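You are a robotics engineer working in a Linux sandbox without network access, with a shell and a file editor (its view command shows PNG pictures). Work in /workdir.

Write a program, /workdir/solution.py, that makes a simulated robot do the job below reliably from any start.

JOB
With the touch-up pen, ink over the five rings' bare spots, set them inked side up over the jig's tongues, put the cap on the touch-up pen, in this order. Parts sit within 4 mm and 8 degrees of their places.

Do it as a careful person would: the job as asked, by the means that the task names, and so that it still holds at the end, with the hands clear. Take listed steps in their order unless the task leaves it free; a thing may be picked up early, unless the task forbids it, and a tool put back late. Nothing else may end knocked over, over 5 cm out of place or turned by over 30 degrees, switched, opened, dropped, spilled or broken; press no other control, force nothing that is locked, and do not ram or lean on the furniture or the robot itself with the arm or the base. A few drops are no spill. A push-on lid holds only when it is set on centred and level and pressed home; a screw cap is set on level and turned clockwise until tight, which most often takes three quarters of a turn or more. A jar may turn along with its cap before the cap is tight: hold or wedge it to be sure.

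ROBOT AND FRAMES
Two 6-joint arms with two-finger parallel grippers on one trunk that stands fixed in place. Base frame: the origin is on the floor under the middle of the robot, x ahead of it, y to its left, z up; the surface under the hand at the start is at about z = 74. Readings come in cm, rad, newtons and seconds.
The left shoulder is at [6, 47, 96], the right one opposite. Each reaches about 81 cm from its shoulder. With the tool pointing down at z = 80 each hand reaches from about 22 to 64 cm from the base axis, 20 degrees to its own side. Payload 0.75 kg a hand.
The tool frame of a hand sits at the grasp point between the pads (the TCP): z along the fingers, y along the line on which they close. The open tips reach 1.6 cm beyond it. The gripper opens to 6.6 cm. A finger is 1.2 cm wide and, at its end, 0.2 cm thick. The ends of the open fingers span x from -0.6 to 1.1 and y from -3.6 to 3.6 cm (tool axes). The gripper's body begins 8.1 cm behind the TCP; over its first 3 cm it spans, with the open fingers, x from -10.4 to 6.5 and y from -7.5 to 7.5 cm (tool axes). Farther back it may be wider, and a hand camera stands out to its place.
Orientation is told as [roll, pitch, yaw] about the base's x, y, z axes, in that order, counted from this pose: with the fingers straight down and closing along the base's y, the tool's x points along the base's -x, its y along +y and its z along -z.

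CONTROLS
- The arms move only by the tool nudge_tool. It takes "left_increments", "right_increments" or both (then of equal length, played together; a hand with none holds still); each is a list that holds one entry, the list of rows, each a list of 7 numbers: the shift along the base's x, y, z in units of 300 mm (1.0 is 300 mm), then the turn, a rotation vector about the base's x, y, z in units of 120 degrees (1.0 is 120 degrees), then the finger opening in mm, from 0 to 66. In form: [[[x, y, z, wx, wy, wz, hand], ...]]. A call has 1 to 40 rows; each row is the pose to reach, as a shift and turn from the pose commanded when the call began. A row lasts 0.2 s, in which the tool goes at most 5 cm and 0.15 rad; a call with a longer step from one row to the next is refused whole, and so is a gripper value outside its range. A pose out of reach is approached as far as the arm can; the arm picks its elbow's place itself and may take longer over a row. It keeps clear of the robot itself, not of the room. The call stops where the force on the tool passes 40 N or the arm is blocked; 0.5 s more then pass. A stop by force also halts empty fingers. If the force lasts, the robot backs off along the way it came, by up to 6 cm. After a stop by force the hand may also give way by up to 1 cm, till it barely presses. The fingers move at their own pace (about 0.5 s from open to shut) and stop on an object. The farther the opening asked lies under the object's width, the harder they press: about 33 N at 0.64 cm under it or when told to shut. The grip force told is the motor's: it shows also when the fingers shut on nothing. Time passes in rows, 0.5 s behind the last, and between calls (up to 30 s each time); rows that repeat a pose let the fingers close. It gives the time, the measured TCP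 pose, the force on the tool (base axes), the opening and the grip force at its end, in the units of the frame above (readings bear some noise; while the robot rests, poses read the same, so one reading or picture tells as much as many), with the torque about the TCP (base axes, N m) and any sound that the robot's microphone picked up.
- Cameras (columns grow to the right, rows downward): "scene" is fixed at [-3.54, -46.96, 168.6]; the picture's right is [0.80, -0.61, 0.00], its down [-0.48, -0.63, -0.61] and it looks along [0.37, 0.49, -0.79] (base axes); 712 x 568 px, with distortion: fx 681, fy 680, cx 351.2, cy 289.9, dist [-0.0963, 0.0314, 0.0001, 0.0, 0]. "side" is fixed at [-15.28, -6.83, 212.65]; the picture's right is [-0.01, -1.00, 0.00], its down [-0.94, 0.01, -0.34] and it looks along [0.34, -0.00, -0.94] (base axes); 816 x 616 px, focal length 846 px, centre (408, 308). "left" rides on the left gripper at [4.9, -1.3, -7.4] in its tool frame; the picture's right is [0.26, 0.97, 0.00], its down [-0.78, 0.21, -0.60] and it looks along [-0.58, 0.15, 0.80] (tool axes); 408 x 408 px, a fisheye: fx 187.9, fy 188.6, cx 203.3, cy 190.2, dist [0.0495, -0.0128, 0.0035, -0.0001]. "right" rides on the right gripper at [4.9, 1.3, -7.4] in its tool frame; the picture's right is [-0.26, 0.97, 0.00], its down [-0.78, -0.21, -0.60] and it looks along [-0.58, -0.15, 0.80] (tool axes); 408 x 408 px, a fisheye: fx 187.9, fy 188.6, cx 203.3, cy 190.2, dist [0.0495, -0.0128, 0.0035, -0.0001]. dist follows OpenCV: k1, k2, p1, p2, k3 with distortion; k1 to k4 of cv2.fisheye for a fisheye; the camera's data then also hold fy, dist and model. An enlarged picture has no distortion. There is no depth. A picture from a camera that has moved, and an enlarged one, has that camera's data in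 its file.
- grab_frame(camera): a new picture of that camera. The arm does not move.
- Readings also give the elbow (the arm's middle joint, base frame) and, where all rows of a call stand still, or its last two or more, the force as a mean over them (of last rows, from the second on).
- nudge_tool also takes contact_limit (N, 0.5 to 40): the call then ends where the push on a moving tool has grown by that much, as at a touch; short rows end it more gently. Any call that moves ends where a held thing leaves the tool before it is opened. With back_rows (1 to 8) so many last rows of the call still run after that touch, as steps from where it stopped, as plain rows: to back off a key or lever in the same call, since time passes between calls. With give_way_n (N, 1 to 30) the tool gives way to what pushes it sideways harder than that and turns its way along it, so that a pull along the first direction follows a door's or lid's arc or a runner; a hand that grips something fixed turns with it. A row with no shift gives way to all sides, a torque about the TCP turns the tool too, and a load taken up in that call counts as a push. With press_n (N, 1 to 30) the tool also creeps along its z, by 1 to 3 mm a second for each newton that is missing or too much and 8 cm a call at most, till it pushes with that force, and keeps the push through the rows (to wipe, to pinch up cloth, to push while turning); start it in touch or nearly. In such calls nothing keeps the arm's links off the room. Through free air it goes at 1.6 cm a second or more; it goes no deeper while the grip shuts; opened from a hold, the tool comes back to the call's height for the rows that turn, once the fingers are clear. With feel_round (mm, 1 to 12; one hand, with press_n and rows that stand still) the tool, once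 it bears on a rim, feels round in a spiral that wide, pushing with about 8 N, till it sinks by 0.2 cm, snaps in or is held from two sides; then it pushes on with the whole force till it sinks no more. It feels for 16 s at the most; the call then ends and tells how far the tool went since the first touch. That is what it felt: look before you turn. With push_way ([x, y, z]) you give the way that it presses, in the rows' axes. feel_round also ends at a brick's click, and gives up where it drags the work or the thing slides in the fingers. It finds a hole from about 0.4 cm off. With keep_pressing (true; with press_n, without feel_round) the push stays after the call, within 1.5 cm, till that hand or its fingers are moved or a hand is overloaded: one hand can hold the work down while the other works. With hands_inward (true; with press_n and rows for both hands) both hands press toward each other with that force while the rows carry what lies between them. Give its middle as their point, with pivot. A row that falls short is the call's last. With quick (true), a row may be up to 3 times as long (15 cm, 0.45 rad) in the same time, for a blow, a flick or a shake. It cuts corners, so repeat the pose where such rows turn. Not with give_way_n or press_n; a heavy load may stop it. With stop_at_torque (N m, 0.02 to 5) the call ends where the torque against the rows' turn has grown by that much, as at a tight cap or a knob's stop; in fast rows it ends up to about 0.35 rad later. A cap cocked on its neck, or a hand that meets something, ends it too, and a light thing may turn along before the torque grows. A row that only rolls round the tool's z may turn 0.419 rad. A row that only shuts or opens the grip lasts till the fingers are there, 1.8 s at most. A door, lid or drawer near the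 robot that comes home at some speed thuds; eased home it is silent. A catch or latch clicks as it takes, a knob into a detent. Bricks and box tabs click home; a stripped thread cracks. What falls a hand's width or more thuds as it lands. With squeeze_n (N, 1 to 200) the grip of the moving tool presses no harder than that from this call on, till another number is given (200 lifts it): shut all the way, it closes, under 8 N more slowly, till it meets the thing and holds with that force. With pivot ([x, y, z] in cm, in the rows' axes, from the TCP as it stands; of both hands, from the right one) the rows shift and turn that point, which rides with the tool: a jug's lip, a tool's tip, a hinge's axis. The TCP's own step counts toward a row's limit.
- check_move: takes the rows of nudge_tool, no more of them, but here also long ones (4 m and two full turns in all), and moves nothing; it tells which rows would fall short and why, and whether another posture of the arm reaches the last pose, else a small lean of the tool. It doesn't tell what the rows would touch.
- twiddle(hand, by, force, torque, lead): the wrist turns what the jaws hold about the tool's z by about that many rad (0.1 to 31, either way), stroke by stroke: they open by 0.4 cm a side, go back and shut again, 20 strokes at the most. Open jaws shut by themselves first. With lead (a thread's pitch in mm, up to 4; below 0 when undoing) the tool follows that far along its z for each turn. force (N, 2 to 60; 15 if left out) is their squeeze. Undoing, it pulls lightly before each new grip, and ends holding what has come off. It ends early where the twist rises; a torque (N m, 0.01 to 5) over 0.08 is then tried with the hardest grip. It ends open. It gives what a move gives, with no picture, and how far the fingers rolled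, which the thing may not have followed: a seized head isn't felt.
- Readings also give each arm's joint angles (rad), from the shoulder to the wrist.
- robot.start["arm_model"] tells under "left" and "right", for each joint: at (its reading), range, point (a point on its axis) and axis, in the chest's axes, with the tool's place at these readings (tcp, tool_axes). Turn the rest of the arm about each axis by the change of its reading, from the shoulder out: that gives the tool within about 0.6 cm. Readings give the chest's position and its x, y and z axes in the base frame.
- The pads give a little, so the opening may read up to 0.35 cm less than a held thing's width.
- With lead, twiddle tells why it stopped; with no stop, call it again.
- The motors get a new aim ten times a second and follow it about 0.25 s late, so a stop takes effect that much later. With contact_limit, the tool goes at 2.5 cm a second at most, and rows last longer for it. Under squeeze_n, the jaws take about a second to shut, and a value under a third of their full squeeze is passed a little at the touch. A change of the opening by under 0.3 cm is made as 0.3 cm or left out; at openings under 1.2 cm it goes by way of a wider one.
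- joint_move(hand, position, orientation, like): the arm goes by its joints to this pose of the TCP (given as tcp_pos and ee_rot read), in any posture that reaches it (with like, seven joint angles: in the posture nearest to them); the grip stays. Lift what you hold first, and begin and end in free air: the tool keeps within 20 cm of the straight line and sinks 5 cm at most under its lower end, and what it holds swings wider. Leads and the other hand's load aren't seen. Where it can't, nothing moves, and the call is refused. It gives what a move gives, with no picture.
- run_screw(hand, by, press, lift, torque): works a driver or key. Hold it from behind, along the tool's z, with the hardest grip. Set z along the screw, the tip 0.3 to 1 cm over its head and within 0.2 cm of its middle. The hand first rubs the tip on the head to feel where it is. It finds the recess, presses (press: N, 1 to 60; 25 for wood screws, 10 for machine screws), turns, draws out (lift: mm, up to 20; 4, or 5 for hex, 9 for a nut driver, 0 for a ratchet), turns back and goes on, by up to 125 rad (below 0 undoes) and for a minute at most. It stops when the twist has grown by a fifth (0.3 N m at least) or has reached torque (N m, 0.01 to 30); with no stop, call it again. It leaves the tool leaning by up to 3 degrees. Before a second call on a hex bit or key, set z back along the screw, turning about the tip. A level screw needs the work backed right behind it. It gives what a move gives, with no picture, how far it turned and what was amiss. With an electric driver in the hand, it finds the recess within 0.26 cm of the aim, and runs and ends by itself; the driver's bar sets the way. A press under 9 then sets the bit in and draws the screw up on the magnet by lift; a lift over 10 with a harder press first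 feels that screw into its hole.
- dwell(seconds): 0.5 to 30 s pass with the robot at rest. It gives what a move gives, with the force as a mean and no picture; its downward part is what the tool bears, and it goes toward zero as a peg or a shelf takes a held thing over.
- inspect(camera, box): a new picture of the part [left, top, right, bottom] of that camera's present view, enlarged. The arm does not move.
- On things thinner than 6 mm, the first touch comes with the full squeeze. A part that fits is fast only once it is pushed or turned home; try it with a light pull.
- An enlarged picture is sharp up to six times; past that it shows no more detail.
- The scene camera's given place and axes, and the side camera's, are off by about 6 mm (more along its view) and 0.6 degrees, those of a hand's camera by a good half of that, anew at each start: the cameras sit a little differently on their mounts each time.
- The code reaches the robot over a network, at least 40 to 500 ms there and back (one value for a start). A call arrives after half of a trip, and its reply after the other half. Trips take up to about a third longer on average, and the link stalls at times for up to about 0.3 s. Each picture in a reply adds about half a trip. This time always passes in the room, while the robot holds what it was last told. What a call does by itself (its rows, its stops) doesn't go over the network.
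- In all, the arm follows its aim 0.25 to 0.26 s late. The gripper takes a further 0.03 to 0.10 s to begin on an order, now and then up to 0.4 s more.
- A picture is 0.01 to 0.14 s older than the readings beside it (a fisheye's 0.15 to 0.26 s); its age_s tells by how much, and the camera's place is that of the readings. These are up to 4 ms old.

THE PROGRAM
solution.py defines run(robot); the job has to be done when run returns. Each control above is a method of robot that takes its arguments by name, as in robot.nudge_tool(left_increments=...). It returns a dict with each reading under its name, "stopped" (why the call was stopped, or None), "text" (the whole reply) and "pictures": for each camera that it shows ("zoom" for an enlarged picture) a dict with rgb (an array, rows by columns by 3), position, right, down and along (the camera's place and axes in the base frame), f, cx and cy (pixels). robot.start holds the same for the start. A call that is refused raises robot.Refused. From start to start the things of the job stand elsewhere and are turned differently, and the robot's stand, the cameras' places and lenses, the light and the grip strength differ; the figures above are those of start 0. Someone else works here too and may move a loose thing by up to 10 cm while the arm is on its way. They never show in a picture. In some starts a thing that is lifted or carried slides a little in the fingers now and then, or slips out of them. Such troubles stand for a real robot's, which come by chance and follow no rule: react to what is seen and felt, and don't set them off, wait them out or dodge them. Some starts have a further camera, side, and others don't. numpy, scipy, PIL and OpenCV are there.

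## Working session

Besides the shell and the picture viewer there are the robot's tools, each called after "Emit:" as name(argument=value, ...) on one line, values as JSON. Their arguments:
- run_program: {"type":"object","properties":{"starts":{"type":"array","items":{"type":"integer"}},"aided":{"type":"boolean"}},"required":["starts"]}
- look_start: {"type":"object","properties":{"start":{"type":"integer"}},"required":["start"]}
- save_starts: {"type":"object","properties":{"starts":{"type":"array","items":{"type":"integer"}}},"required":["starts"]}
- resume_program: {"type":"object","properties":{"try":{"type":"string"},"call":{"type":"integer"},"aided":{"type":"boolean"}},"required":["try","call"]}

Start 0 reads:
time_s: 0.0
left_tcp_pos: [28.81, 3.5, 106.99]
left_ee_rot: [0.01, 0.005, -0.002]
left_wrist_force: [-0.1, -0.2, 0.3]
left_torque: [0.01, 0.0, 0.02]
left_gripper_width: 6.6
left_grasp_force: 0.0
left_joint angles: [1.087, 0.539, 0.0, 0.752, 0.0, 1.864, 1.086]
left_elbow: [15.5, 28.82, 118.69]
right_tcp_pos: [37.98, -41.32, 111.25]
right_ee_rot: [-0.005, 0.007, 0.001]
right_wrist_force: [0.1, -1.4, -0.4]
right_torque: [-0.01, -0.03, 0.03]
right_gripper_width: 6.6
right_grasp_force: 0.1
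right_joint angles: [0.178, -0.096, 0.0, 1.506, -0.003, 1.74, 0.175]
right_elbow: [8.99, -46.51, 126.4]
chest position: [0.02, -0.0, 96.01]
chest axes: [[1.0, -0.0002, 0.0], [0.0002, 1.0, 0.0], [0.0, 0.0, 1.0]]
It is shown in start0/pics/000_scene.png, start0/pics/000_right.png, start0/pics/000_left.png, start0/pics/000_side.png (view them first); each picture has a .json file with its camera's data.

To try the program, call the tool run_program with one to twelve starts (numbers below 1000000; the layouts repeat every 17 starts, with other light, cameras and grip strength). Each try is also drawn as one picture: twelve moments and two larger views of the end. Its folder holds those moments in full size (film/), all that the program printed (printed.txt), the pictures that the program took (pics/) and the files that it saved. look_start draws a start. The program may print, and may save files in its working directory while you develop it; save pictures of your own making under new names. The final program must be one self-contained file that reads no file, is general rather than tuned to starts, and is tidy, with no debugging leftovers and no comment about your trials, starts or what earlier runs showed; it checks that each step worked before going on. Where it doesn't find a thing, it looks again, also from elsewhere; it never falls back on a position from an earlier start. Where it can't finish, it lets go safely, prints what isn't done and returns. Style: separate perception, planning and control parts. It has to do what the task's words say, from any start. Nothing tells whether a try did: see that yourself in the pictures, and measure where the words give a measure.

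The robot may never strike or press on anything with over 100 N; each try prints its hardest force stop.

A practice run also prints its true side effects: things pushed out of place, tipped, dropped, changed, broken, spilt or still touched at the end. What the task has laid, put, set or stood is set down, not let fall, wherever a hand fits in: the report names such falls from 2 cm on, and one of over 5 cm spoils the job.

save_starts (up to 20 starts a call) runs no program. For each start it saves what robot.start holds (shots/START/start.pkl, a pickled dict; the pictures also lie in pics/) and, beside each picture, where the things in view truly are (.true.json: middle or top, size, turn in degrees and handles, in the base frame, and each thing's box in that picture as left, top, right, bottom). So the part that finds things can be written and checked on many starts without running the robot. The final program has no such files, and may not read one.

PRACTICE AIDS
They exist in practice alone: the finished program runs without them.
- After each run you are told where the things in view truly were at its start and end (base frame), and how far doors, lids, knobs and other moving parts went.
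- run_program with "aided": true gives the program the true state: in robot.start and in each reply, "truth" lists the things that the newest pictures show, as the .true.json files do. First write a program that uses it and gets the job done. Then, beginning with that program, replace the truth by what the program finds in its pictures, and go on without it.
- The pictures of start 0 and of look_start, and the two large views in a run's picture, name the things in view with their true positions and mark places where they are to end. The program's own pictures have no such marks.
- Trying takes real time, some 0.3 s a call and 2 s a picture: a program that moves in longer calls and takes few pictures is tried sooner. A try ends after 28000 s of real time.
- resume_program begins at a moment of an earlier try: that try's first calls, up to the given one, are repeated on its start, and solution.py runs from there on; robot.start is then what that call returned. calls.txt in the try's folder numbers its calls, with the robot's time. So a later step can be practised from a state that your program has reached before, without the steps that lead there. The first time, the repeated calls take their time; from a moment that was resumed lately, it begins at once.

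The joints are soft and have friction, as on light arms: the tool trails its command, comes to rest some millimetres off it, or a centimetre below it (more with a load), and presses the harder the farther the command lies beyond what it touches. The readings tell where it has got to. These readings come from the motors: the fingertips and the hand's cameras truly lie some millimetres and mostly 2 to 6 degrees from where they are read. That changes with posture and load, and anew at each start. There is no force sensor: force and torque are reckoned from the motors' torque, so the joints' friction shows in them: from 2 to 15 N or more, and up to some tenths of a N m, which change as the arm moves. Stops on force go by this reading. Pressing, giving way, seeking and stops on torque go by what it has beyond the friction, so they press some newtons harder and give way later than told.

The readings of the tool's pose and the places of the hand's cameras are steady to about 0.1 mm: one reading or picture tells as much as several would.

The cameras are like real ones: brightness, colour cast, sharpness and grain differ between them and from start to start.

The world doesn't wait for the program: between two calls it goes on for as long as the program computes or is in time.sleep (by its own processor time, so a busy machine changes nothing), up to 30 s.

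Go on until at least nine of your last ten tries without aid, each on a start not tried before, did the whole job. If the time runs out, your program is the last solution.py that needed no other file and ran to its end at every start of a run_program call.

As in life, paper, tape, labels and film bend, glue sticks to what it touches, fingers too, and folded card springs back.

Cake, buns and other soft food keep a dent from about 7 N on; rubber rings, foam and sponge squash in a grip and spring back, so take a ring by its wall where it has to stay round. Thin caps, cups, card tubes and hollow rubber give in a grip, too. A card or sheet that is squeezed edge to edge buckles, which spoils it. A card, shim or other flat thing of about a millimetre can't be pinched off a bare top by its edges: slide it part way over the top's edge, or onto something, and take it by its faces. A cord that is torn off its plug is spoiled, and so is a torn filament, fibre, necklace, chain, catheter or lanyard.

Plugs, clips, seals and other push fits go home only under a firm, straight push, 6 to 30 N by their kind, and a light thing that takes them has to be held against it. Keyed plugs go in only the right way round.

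```bash
cd /workdir; ls -laR . | head -50; for f in start0/pics/*.json; do echo $f; cat $f; echo; done; nproc; python3 -V; pip list 2>/dev/null
```

```text
.:
total 16
drwxr-xr-x  4 agent agent 4096 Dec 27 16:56 .
drwxr-xr-x 22 root  root  4096 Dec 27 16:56 ..
drwxr-xr-x  2 agent agent 4096 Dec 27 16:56 pics
drwxr-xr-x  3 agent agent 4096 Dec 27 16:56 start0

./pics:
total 8
drwxr-xr-x 2 agent agent 4096 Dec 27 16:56 .
drwxr-xr-x 4 agent agent 4096 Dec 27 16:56 ..

./start0:
total 12
drwxr-xr-x 3 agent agent 4096 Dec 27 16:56 .
drwxr-xr-x 4 agent agent 4096 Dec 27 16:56 ..
drwxr-xr-x 2 agent agent 4096 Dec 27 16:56 pics

./start0/pics:
total 1752
drwxr-xr-x 2 agent agent   4096 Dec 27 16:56 .
drwxr-xr-x 3 agent agent   4096 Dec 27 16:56 ..
-rw-r--r-- 1 agent agent    269 Jan  1  1970 000_left.json
-rw-r--r-- 1 agent agent 271464 Jan  1  1970 000_left.png
-rw-r--r-- 1 agent agent    276 Jan  1  1970 000_right.json
-rw-r--r-- 1 agent agent 264303 Jan  1  1970 000_right.png
-rw-r--r-- 1 agent agent    269 Jan  1  1970 000_scene.json
-rw-r--r-- 1 agent agent 530249 Jan  1  1970 000_scene.png
-rw-r--r-- 1 agent agent    197 Jan  1  1970 000_side.json
-rw-r--r-- 1 agent agent 693694 Jan  1  1970 000_side.png
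start0/pics/000_left.json
{"position": [24.07, 2.1, 114.4], "right": [-0.2523, 0.9676, 0.0113], "down": [0.7796, 0.1963, 0.5947], "along": [0.5732, 0.159, -0.8038], "f": 187.9, "cx": 203.3, "cy": 190.2, "fy": 188.6, "dist": [0.0495, -0.0128, 0.0035, -0.0001], "model": "fisheye", "age_s": 0.201}
start0/pics/000_right.json
{"position": [33.25, -40.02, 118.59], "right": [0.2565, 0.9665, -0.0069], "down": [0.7797, -0.2028, 0.5924], "along": [0.5711, -0.1572, -0.8057], "f": 187.9, "cx": 203.3, "cy": 190.2, "fy": 188.6, "dist": [0.0495, -0.0128, 0.0035, -0.0001], "model": "fisheye", "age_s": 0.231}
start0/pics/000_scene.json
{"position": [-3.54, -46.96, 168.6], "right": [0.795, -0.6066, 0.0], "down": [-0.4804, -0.6297, -0.6105], "along": [0.3703, 0.4853, -0.792], "f": 681.0, "cx": 351.2, "cy": 289.9, "fy": 680.0, "dist": [-0.0963, 0.0314, 0.0001, 0.0, 0], "model": "radial", "age_s": 0.056}
start0/pics/000_side.json
{"position": [-15.28, -6.83, 212.65], "right": [-0.0142, -0.9999, 0.0], "down": [-0.9389, 0.0133, -0.3438], "along": [0.3438, -0.0049, -0.939], "f": 846.2, "cx": 408.0, "cy": 308.0, "age_s": 0.062}
2
Python 3.13.15
```

View /workdir/start0/pics/000_scene.png

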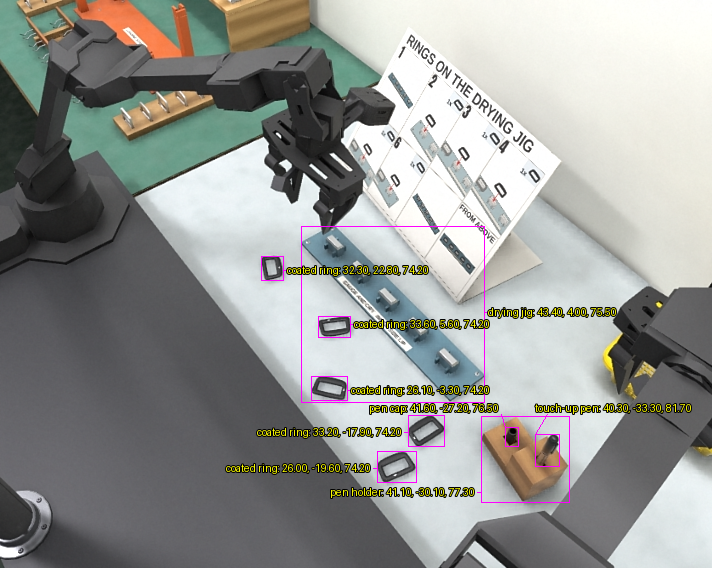

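View /workdir/start0/pics/000_right.png

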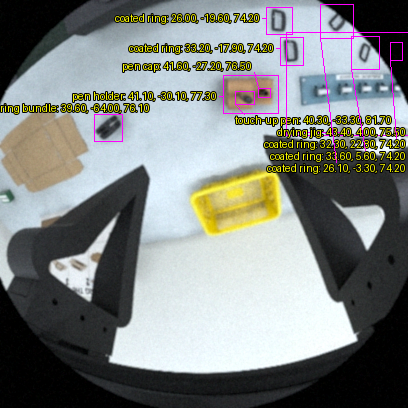

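View /workdir/start0/pics/000_left.png

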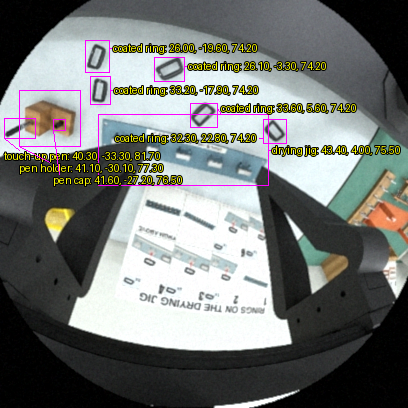

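View /workdir/start0/pics/000_side.png

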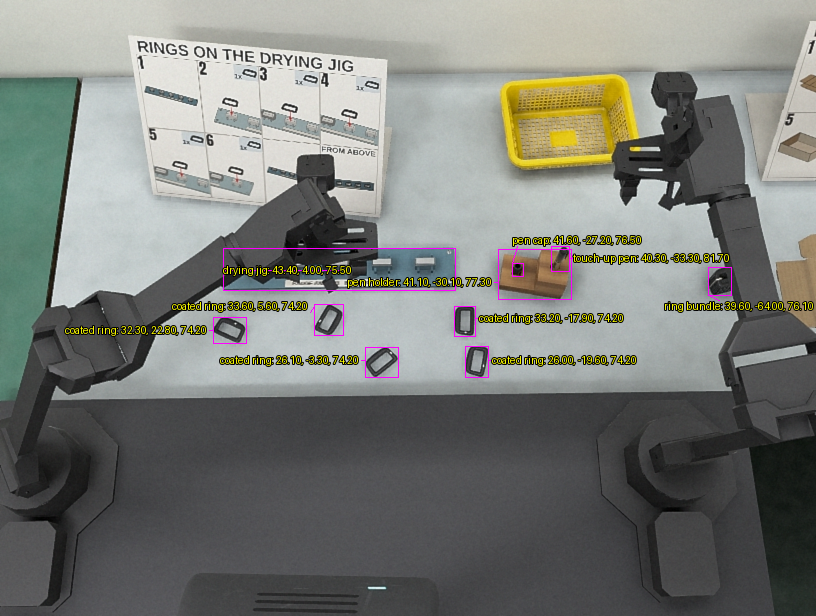

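Emit:
save_starts(starts=[0,1,2,3,4,5,6,7,8,9,10,11,12,13,14,15,16])

```text
shots/0: start.pkl, pics/000_scene.true.json, pics/000_right.true.json, pics/000_left.true.json, pics/000_side.true.json
shots/1: start.pkl, pics/000_scene.true.json, pics/000_right.true.json, pics/000_left.true.json, pics/000_side.true.json
shots/2: start.pkl, pics/000_scene.true.json, pics/000_right.true.json, pics/000_left.true.json, pics/000_side.true.json
shots/3: start.pkl, pics/000_scene.true.json, pics/000_right.true.json, pics/000_left.true.json, pics/000_side.true.json
shots/4: start.pkl, pics/000_scene.true.json, pics/000_right.true.json, pics/000_left.true.json, pics/000_side.true.json
shots/5: start.pkl, pics/000_scene.true.json, pics/000_right.true.json, pics/000_left.true.json, pics/000_side.true.json
shots/6: start.pkl, pics/000_scene.true.json, pics/000_right.true.json, pics/000_left.true.json, pics/000_side.true.json
shots/7: start.pkl, pics/000_scene.true.json, pics/000_right.true.json, pics/000_left.true.json, pics/000_side.true.json
shots/8: start.pkl, pics/000_scene.true.json, pics/000_right.true.json, pics/000_left.true.json, pics/000_side.true.json
shots/9: start.pkl, pics/000_scene.true.json, pics/000_right.true.json, pics/000_left.true.json, pics/000_side.true.json
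shots/10: start.pkl, pics/000_scene.true.json, pics/000_right.true.json, pics/000_left.true.json, pics/000_side.true.json
shots/11: start.pkl, pics/000_scene.true.json, pics/000_right.true.json, pics/000_left.true.json, pics/000_side.true.json
shots/12: start.pkl, pics/000_scene.true.json, pics/000_right.true.json, pics/000_left.true.json, pics/000_side.true.json
shots/13: start.pkl, pics/000_scene.true.json, pics/000_right.true.json, pics/000_left.true.json, pics/000_side.true.json
shots/14: start.pkl, pics/000_scene.true.json, pics/000_right.true.json, pics/000_left.true.json, pics/000_side.true.json
shots/15: start.pkl, pics/000_scene.true.json, pics/000_right.true.json, pics/000_left.true.json, pics/000_side.true.json
shots/16: start.pkl, pics/000_scene.true.json, pics/000_right.true.json, pics/000_left.true.json, pics/000_side.true.json
```

```bash
cd /workdir; python3 -c "
import numpy, scipy, PIL, cv2
print(numpy.__version__, scipy.__version__, PIL.__version__, cv2.__version__)
"; python3 -c "import matplotlib; print(matplotlib.__version__)"; free -g; df -h /workdir
```

```text
2.3.5 1.16.1 12.3.0 4.12.0
               total        used        free      shared  buff/cache   available
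Mem:               3           0           3           0           0           3
Swap:              0           0           0
Filesystem      Size  Used Avail Use% Mounted on
/dev/vda        252G  1.4G   80G   2% /Traceback (most recent call last):
  File "<string>", line 1, in <module>
    import matplotlib; print(matplotlib.__version__)
    ^^^^^^^^^^^^^^^^^
ModuleNotFoundError: No module named 'matplotlib'
```

```bash
cd /workdir; ls shots/*/pics | head -30; cat shots/0/pics/000_scene.true.json; echo; cat shots/0/pics/000_side.true.json; python3 -c "
import pickle
s=pickle.load(open('shots/0/start.pkl','rb'))
for k,v in s.items():
    if k=='pictures':
        for c,p in v.items(): print(c,{a:(b if a!='rgb' else b.shape) for a,b in p.items()})
    else: print(k,repr(v))
"
```

```text
shots/0/pics:
000_left.json
000_left.png
000_left.true.json
000_right.json
000_right.png
000_right.true.json
000_scene.json
000_scene.png
000_scene.true.json
000_side.json
000_side.png
000_side.true.json

shots/1/pics:
000_left.json
000_left.png
000_left.true.json
000_right.json
000_right.png
000_right.true.json
000_scene.json
000_scene.png
000_scene.true.json
000_side.json
000_side.png
000_side.true.json

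shots/10/pics:
000_left.json
{"time_s": 0.0, "things": [{"name": "touch-up pen", "centre": [40.3, -33.3, 81.7], "size": [1.6, 1.3, 14.1], "yaw": -101.0, "tilt": 178, "foot_top_z": [74.6, 88.7], "box": [535, 434, 559, 466]}, {"name": "drying jig", "centre": [43.4, 4.0, 75.5], "size": [41.0, 7.5, 3.0], "yaw": -90.0, "tilt": 0, "foot_top_z": [74.0, 77.0], "box": [301, 226, 484, 402]}, {"name": "coated ring", "centre": [32.3, 22.8, 74.2], "size": [5.4, 3.5, 0.5], "yaw": -115.0, "tilt": 0, "foot_top_z": [74.0, 74.5], "box": [261, 256, 283, 280]}, {"name": "coated ring", "centre": [33.2, -17.9, 74.2], "size": [5.4, 3.5, 0.5], "yaw": -4.0, "tilt": 0, "foot_top_z": [74.0, 74.5], "box": [408, 415, 444, 446]}, {"name": "coated ring", "centre": [33.6, 5.6, 74.2], "size": [5.4, 3.5, 0.5], "yaw": 152.0, "tilt": 0, "foot_top_z": [74.0, 74.5], "box": [318, 316, 350, 337]}, {"name": "coated ring", "centre": [26.1, -3.3, 74.2], "size": [5.4, 3.5, 0.5], "yaw": -51.0, "tilt": 0, "foot_top_z": [74.0, 74.5], "box": [311, 376, 347, 400]}, {"name": "coated ring", "centre": [26.0, -19.6, 74.2], "size": [5.4, 3.5, 0.5], "yaw": -13.0, "tilt": 0, "foot_top_z": [74.0, 74.5], "box": [377, 451, 416, 482]}, {"name": "pen holder", "centre": [41.1, -30.1, 77.3], "size": [11.0, 6.0, 6.6], "yaw": -101.0, "tilt": 0, "foot_top_z": [74.0, 80.6], "box": [481, 416, 569, 502]}, {"name": "pen cap", "centre": [41.6, -27.2, 76.5], "size": [1.6, 1.3, 4.1], "yaw": -101.0, "tilt": 180, "foot_top_z": [74.5, 78.6], "box": [505, 427, 518, 446]}, {"name": "ring bundle", "centre": [39.6, -64.0, 76.1], "size": [5.4, 3.5, 4.2], "yaw": -75.0, "tilt": 0, "foot_top_z": [74.0, 78.2]}]}
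{"time_s": 0.0, "things": [{"name": "touch-up pen", "centre": [40.3, -33.3, 81.7], "size": [1.6, 1.3, 14.1], "yaw": -101.0, "tilt": 178, "foot_top_z": [74.6, 88.7], "box": [551, 246, 569, 271]}, {"name": "drying jig", "centre": [43.4, 4.0, 75.5], "size": [41.0, 7.5, 3.0], "yaw": -90.0, "tilt": 0, "foot_top_z": [74.0, 77.0], "box": [223, 248, 455, 290]}, {"name": "coated ring", "centre": [32.3, 22.8, 74.2], "size": [5.4, 3.5, 0.5], "yaw": -115.0, "tilt": 0, "foot_top_z": [74.0, 74.5], "box": [213, 317, 246, 343]}, {"name": "coated ring", "centre": [33.2, -17.9, 74.2], "size": [5.4, 3.5, 0.5], "yaw": -4.0, "tilt": 0, "foot_top_z": [74.0, 74.5], "box": [454, 306, 475, 336]}, {"name": "coated ring", "centre": [33.6, 5.6, 74.2], "size": [5.4, 3.5, 0.5], "yaw": 152.0, "tilt": 0, "foot_top_z": [74.0, 74.5], "box": [314, 304, 343, 335]}, {"name": "coated ring", "centre": [26.1, -3.3, 74.2], "size": [5.4, 3.5, 0.5], "yaw": -51.0, "tilt": 0, "foot_top_z": [74.0, 74.5], "box": [365, 347, 398, 377]}, {"name": "coated ring", "centre": [26.0, -19.6, 74.2], "size": [5.4, 3.5, 0.5], "yaw": -13.0, "tilt": 0, "foot_top_z": [74.0, 74.5], "box": [465, 346, 488, 377]}, {"name": "pen holder", "centre": [41.1, -30.1, 77.3], "size": [11.0, 6.0, 6.6], "yaw": -101.0, "tilt": 0, "foot_top_z": [74.0, 80.6], "box": [498, 249, 571, 299]}, {"name": "pen cap", "centre": [41.6, -27.2, 76.5], "size": [1.6, 1.3, 4.1], "yaw": -101.0, "tilt": 180, "foot_top_z": [74.5, 78.6], "box": [512, 263, 523, 276]}, {"name": "ring bundle", "centre": [39.6, -64.0, 76.1], "size": [5.4, 3.5, 4.2], "yaw": -75.0, "tilt": 0, "foot_top_z": [74.0, 78.2], "box": [708, 267, 731, 295]}]}stopped None
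text 'time_s: 0.0\nleft_tcp_pos: [28.81, 3.5, 106.99]\nleft_ee_rot: [0.01, 0.005, -0.002]\nleft_wrist_force: [-0.1, -0.2, 0.3]\nleft_torque: [0.01, 0.0, 0.02]\nleft_gripper_width: 6.6\nleft_grasp_force: 0.0\nleft_joint angles: [1.087, 0.539, 0.0, 0.752, 0.0, 1.864, 1.086]\nleft_elbow: [15.5, 28.82, 118.69]\nright_tcp_pos: [37.98, -41.32, 111.25]\nright_ee_rot: [-0.005, 0.007, 0.001]\nright_wrist_force: [0.1, -1.4, -0.4]\nright_torque: [-0.01, -0.03, 0.03]\nright_gripper_width: 6.6\nright_grasp_force: 0.1\nright_joint angles: [0.178, -0.096, 0.0, 1.506, -0.003, 1.74, 0.175]\nright_elbow: [8.99, -46.51, 126.4]\nchest position: [0.02, -0.0, 96.01]\nchest axes: [[1.0, -0.0002, 0.0], [0.0002, 1.0, 0.0], [0.0, 0.0, 1.0]]'
time_s 0.0
left_tcp_pos [28.81, 3.5, 106.99]
left_ee_rot [0.01, 0.005, -0.002]
left_wrist_force [-0.1, -0.2, 0.3]
left_torque [0.01, 0.0, 0.02]
left_gripper_width 6.6
left_grasp_force 0.0
left_joint angles [1.087, 0.539, 0.0, 0.752, 0.0, 1.864, 1.086]
left_elbow [15.5, 28.82, 118.69]
right_tcp_pos [37.98, -41.32, 111.25]
right_ee_rot [-0.005, 0.007, 0.001]
right_wrist_force [0.1, -1.4, -0.4]
right_torque [-0.01, -0.03, 0.03]
right_gripper_width 6.6
right_grasp_force 0.1
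right_joint angles [0.178, -0.096, 0.0, 1.506, -0.003, 1.74, 0.175]
right_elbow [8.99, -46.51, 126.4]
chest position [0.02, -0.0, 96.01]
chest axes [[1.0, -0.0002, 0.0], [0.0002, 1.0, 0.0], [0.0, 0.0, 1.0]]
scene {'position': array([ -3.54, -46.96, 168.6 ]), 'right': array([ 0.795 , -0.6066,  0.    ]), 'down': array([-0.4804, -0.6297, -0.6105]), 'along': array([ 0.3703,  0.4853, -0.792 ]), 'f': 681.0, 'cx': 351.2, 'cy': 289.9, 'fy': 680.0, 'dist': array([-0.0963,  0.0314,  0.0001,  0.    ,  0.    ]), 'model': 'radial', 'age_s': 0.056, 'rgb': (568, 712, 3)}
right {'position': array([ 33.25, -40.02, 118.59]), 'right': array([ 0.2565,  0.9665, -0.0069]), 'down': array([ 0.7797, -0.2028,  0.5924]), 'along': array([ 0.5711, -0.1572, -0.8057]), 'f': 187.9, 'cx': 203.3, 'cy': 190.2, 'fy': 188.6, 'dist': array([ 0.0495, -0.0128,  0.0035, -0.0001]), 'model': 'fisheye', 'age_s': 0.231, 'rgb': (408, 408, 3)}
left {'position': array([ 24.07,   2.1 , 114.4 ]), 'right': array([-0.2523,  0.9676,  0.0113]), 'down': array([0.7796, 0.1963, 0.5947]), 'along': array([ 0.5732,  0.159 , -0.8038]), 'f': 187.9, 'cx': 203.3, 'cy': 190.2, 'fy': 188.6, 'dist': array([ 0.0495, -0.0128,  0.0035, -0.0001]), 'model': 'fisheye', 'age_s': 0.201, 'rgb': (408, 408, 3)}
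side {'position': array([-15.28,  -6.83, 212.65]), 'right': array([-0.0142, -0.9999,  0.    ]), 'down': array([-0.9389,  0.0133, -0.3438]), 'along': array([ 0.3438, -0.0049, -0.939 ]), 'f': 846.2, 'cx': 408.0, 'cy': 308.0, 'age_s': 0.062, 'rgb': (616, 816, 3)}
arm_model {'left': {'at': [1.08769, 0.53948, 0.0, 0.75154, 0.00052, 1.86331, 1.08594], 'range': [[-3.05433, 3.05433], [-1.81514, 1.22173], [0.0, 0.0], [0.03491, 3.10669], [-3.05433, 3.05433], [-1.8326, 2.19911], [-3.05433, 3.05433]], 'point': [[6.0, 47.0, -4.8], [6.0, 47.0, 0.0], [6.0, 47.0, 0.0], [15.53, 28.83, 22.68], [24.46, 11.81, 28.2], [28.93, 3.3, 30.96], [28.86, 3.41, 20.49]], 'axis': [[0.0, 0.0, -1.0], [0.8855, 0.4646, 0.0], [0.0, 0.0, 0.0], [0.8855, 0.4646, 0.0], [-0.4466, 0.8511, -0.276], [0.8856, 0.4645, -0.0005], [0.0064, -0.0112, 0.9999]], 'slides': [False, False, False, False, False, False, False], 'tcp': [28.81, 3.52, 10.99], 'tool_axes': [[-1.0, 0.0009, 0.0056], [0.001, 0.9999, 0.0112], [-0.0056, 0.0112, -0.9999]]}, 'right': {'at': [0.1775, -0.09564, 0.0, 1.50622, -0.00314, 1.73992, 0.17383], 'range': [[-3.05433, 3.05433], [-1.81514, 1.22173], [0.0, 0.0], [0.03491, 3.10669], [-3.05433, 3.05433], [-1.8326, 2.19911], [-3.05433, 3.05433]], 'point': [[6.0, -47.0, -4.81], [6.0, -47.0, 0.0], [6.0, -47.0, 0.0], [9.01, -46.46, 30.43], [28.45, -42.97, 33.63], [38.16, -41.23, 35.22], [38.08, -41.28, 24.75]], 'axis': [[0.0, 0.0, 1.0], [-0.1765, 0.9843, 0.0], [0.0, 0.0, 0.0], [-0.1765, 0.9843, 0.0], [0.9717, 0.1743, 0.1597], [-0.176, 0.9844, -0.0032], [-0.0081, -0.0047, -1.0]], 'slides': [False, False, False, False, False, False, False], 'tcp': [38.01, -41.33, 15.25], 'tool_axes': [[-1.0, -0.0022, 0.0073], [-0.0023, 1.0, -0.0046], [-0.0073, -0.0047, -1.0]]}}
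```

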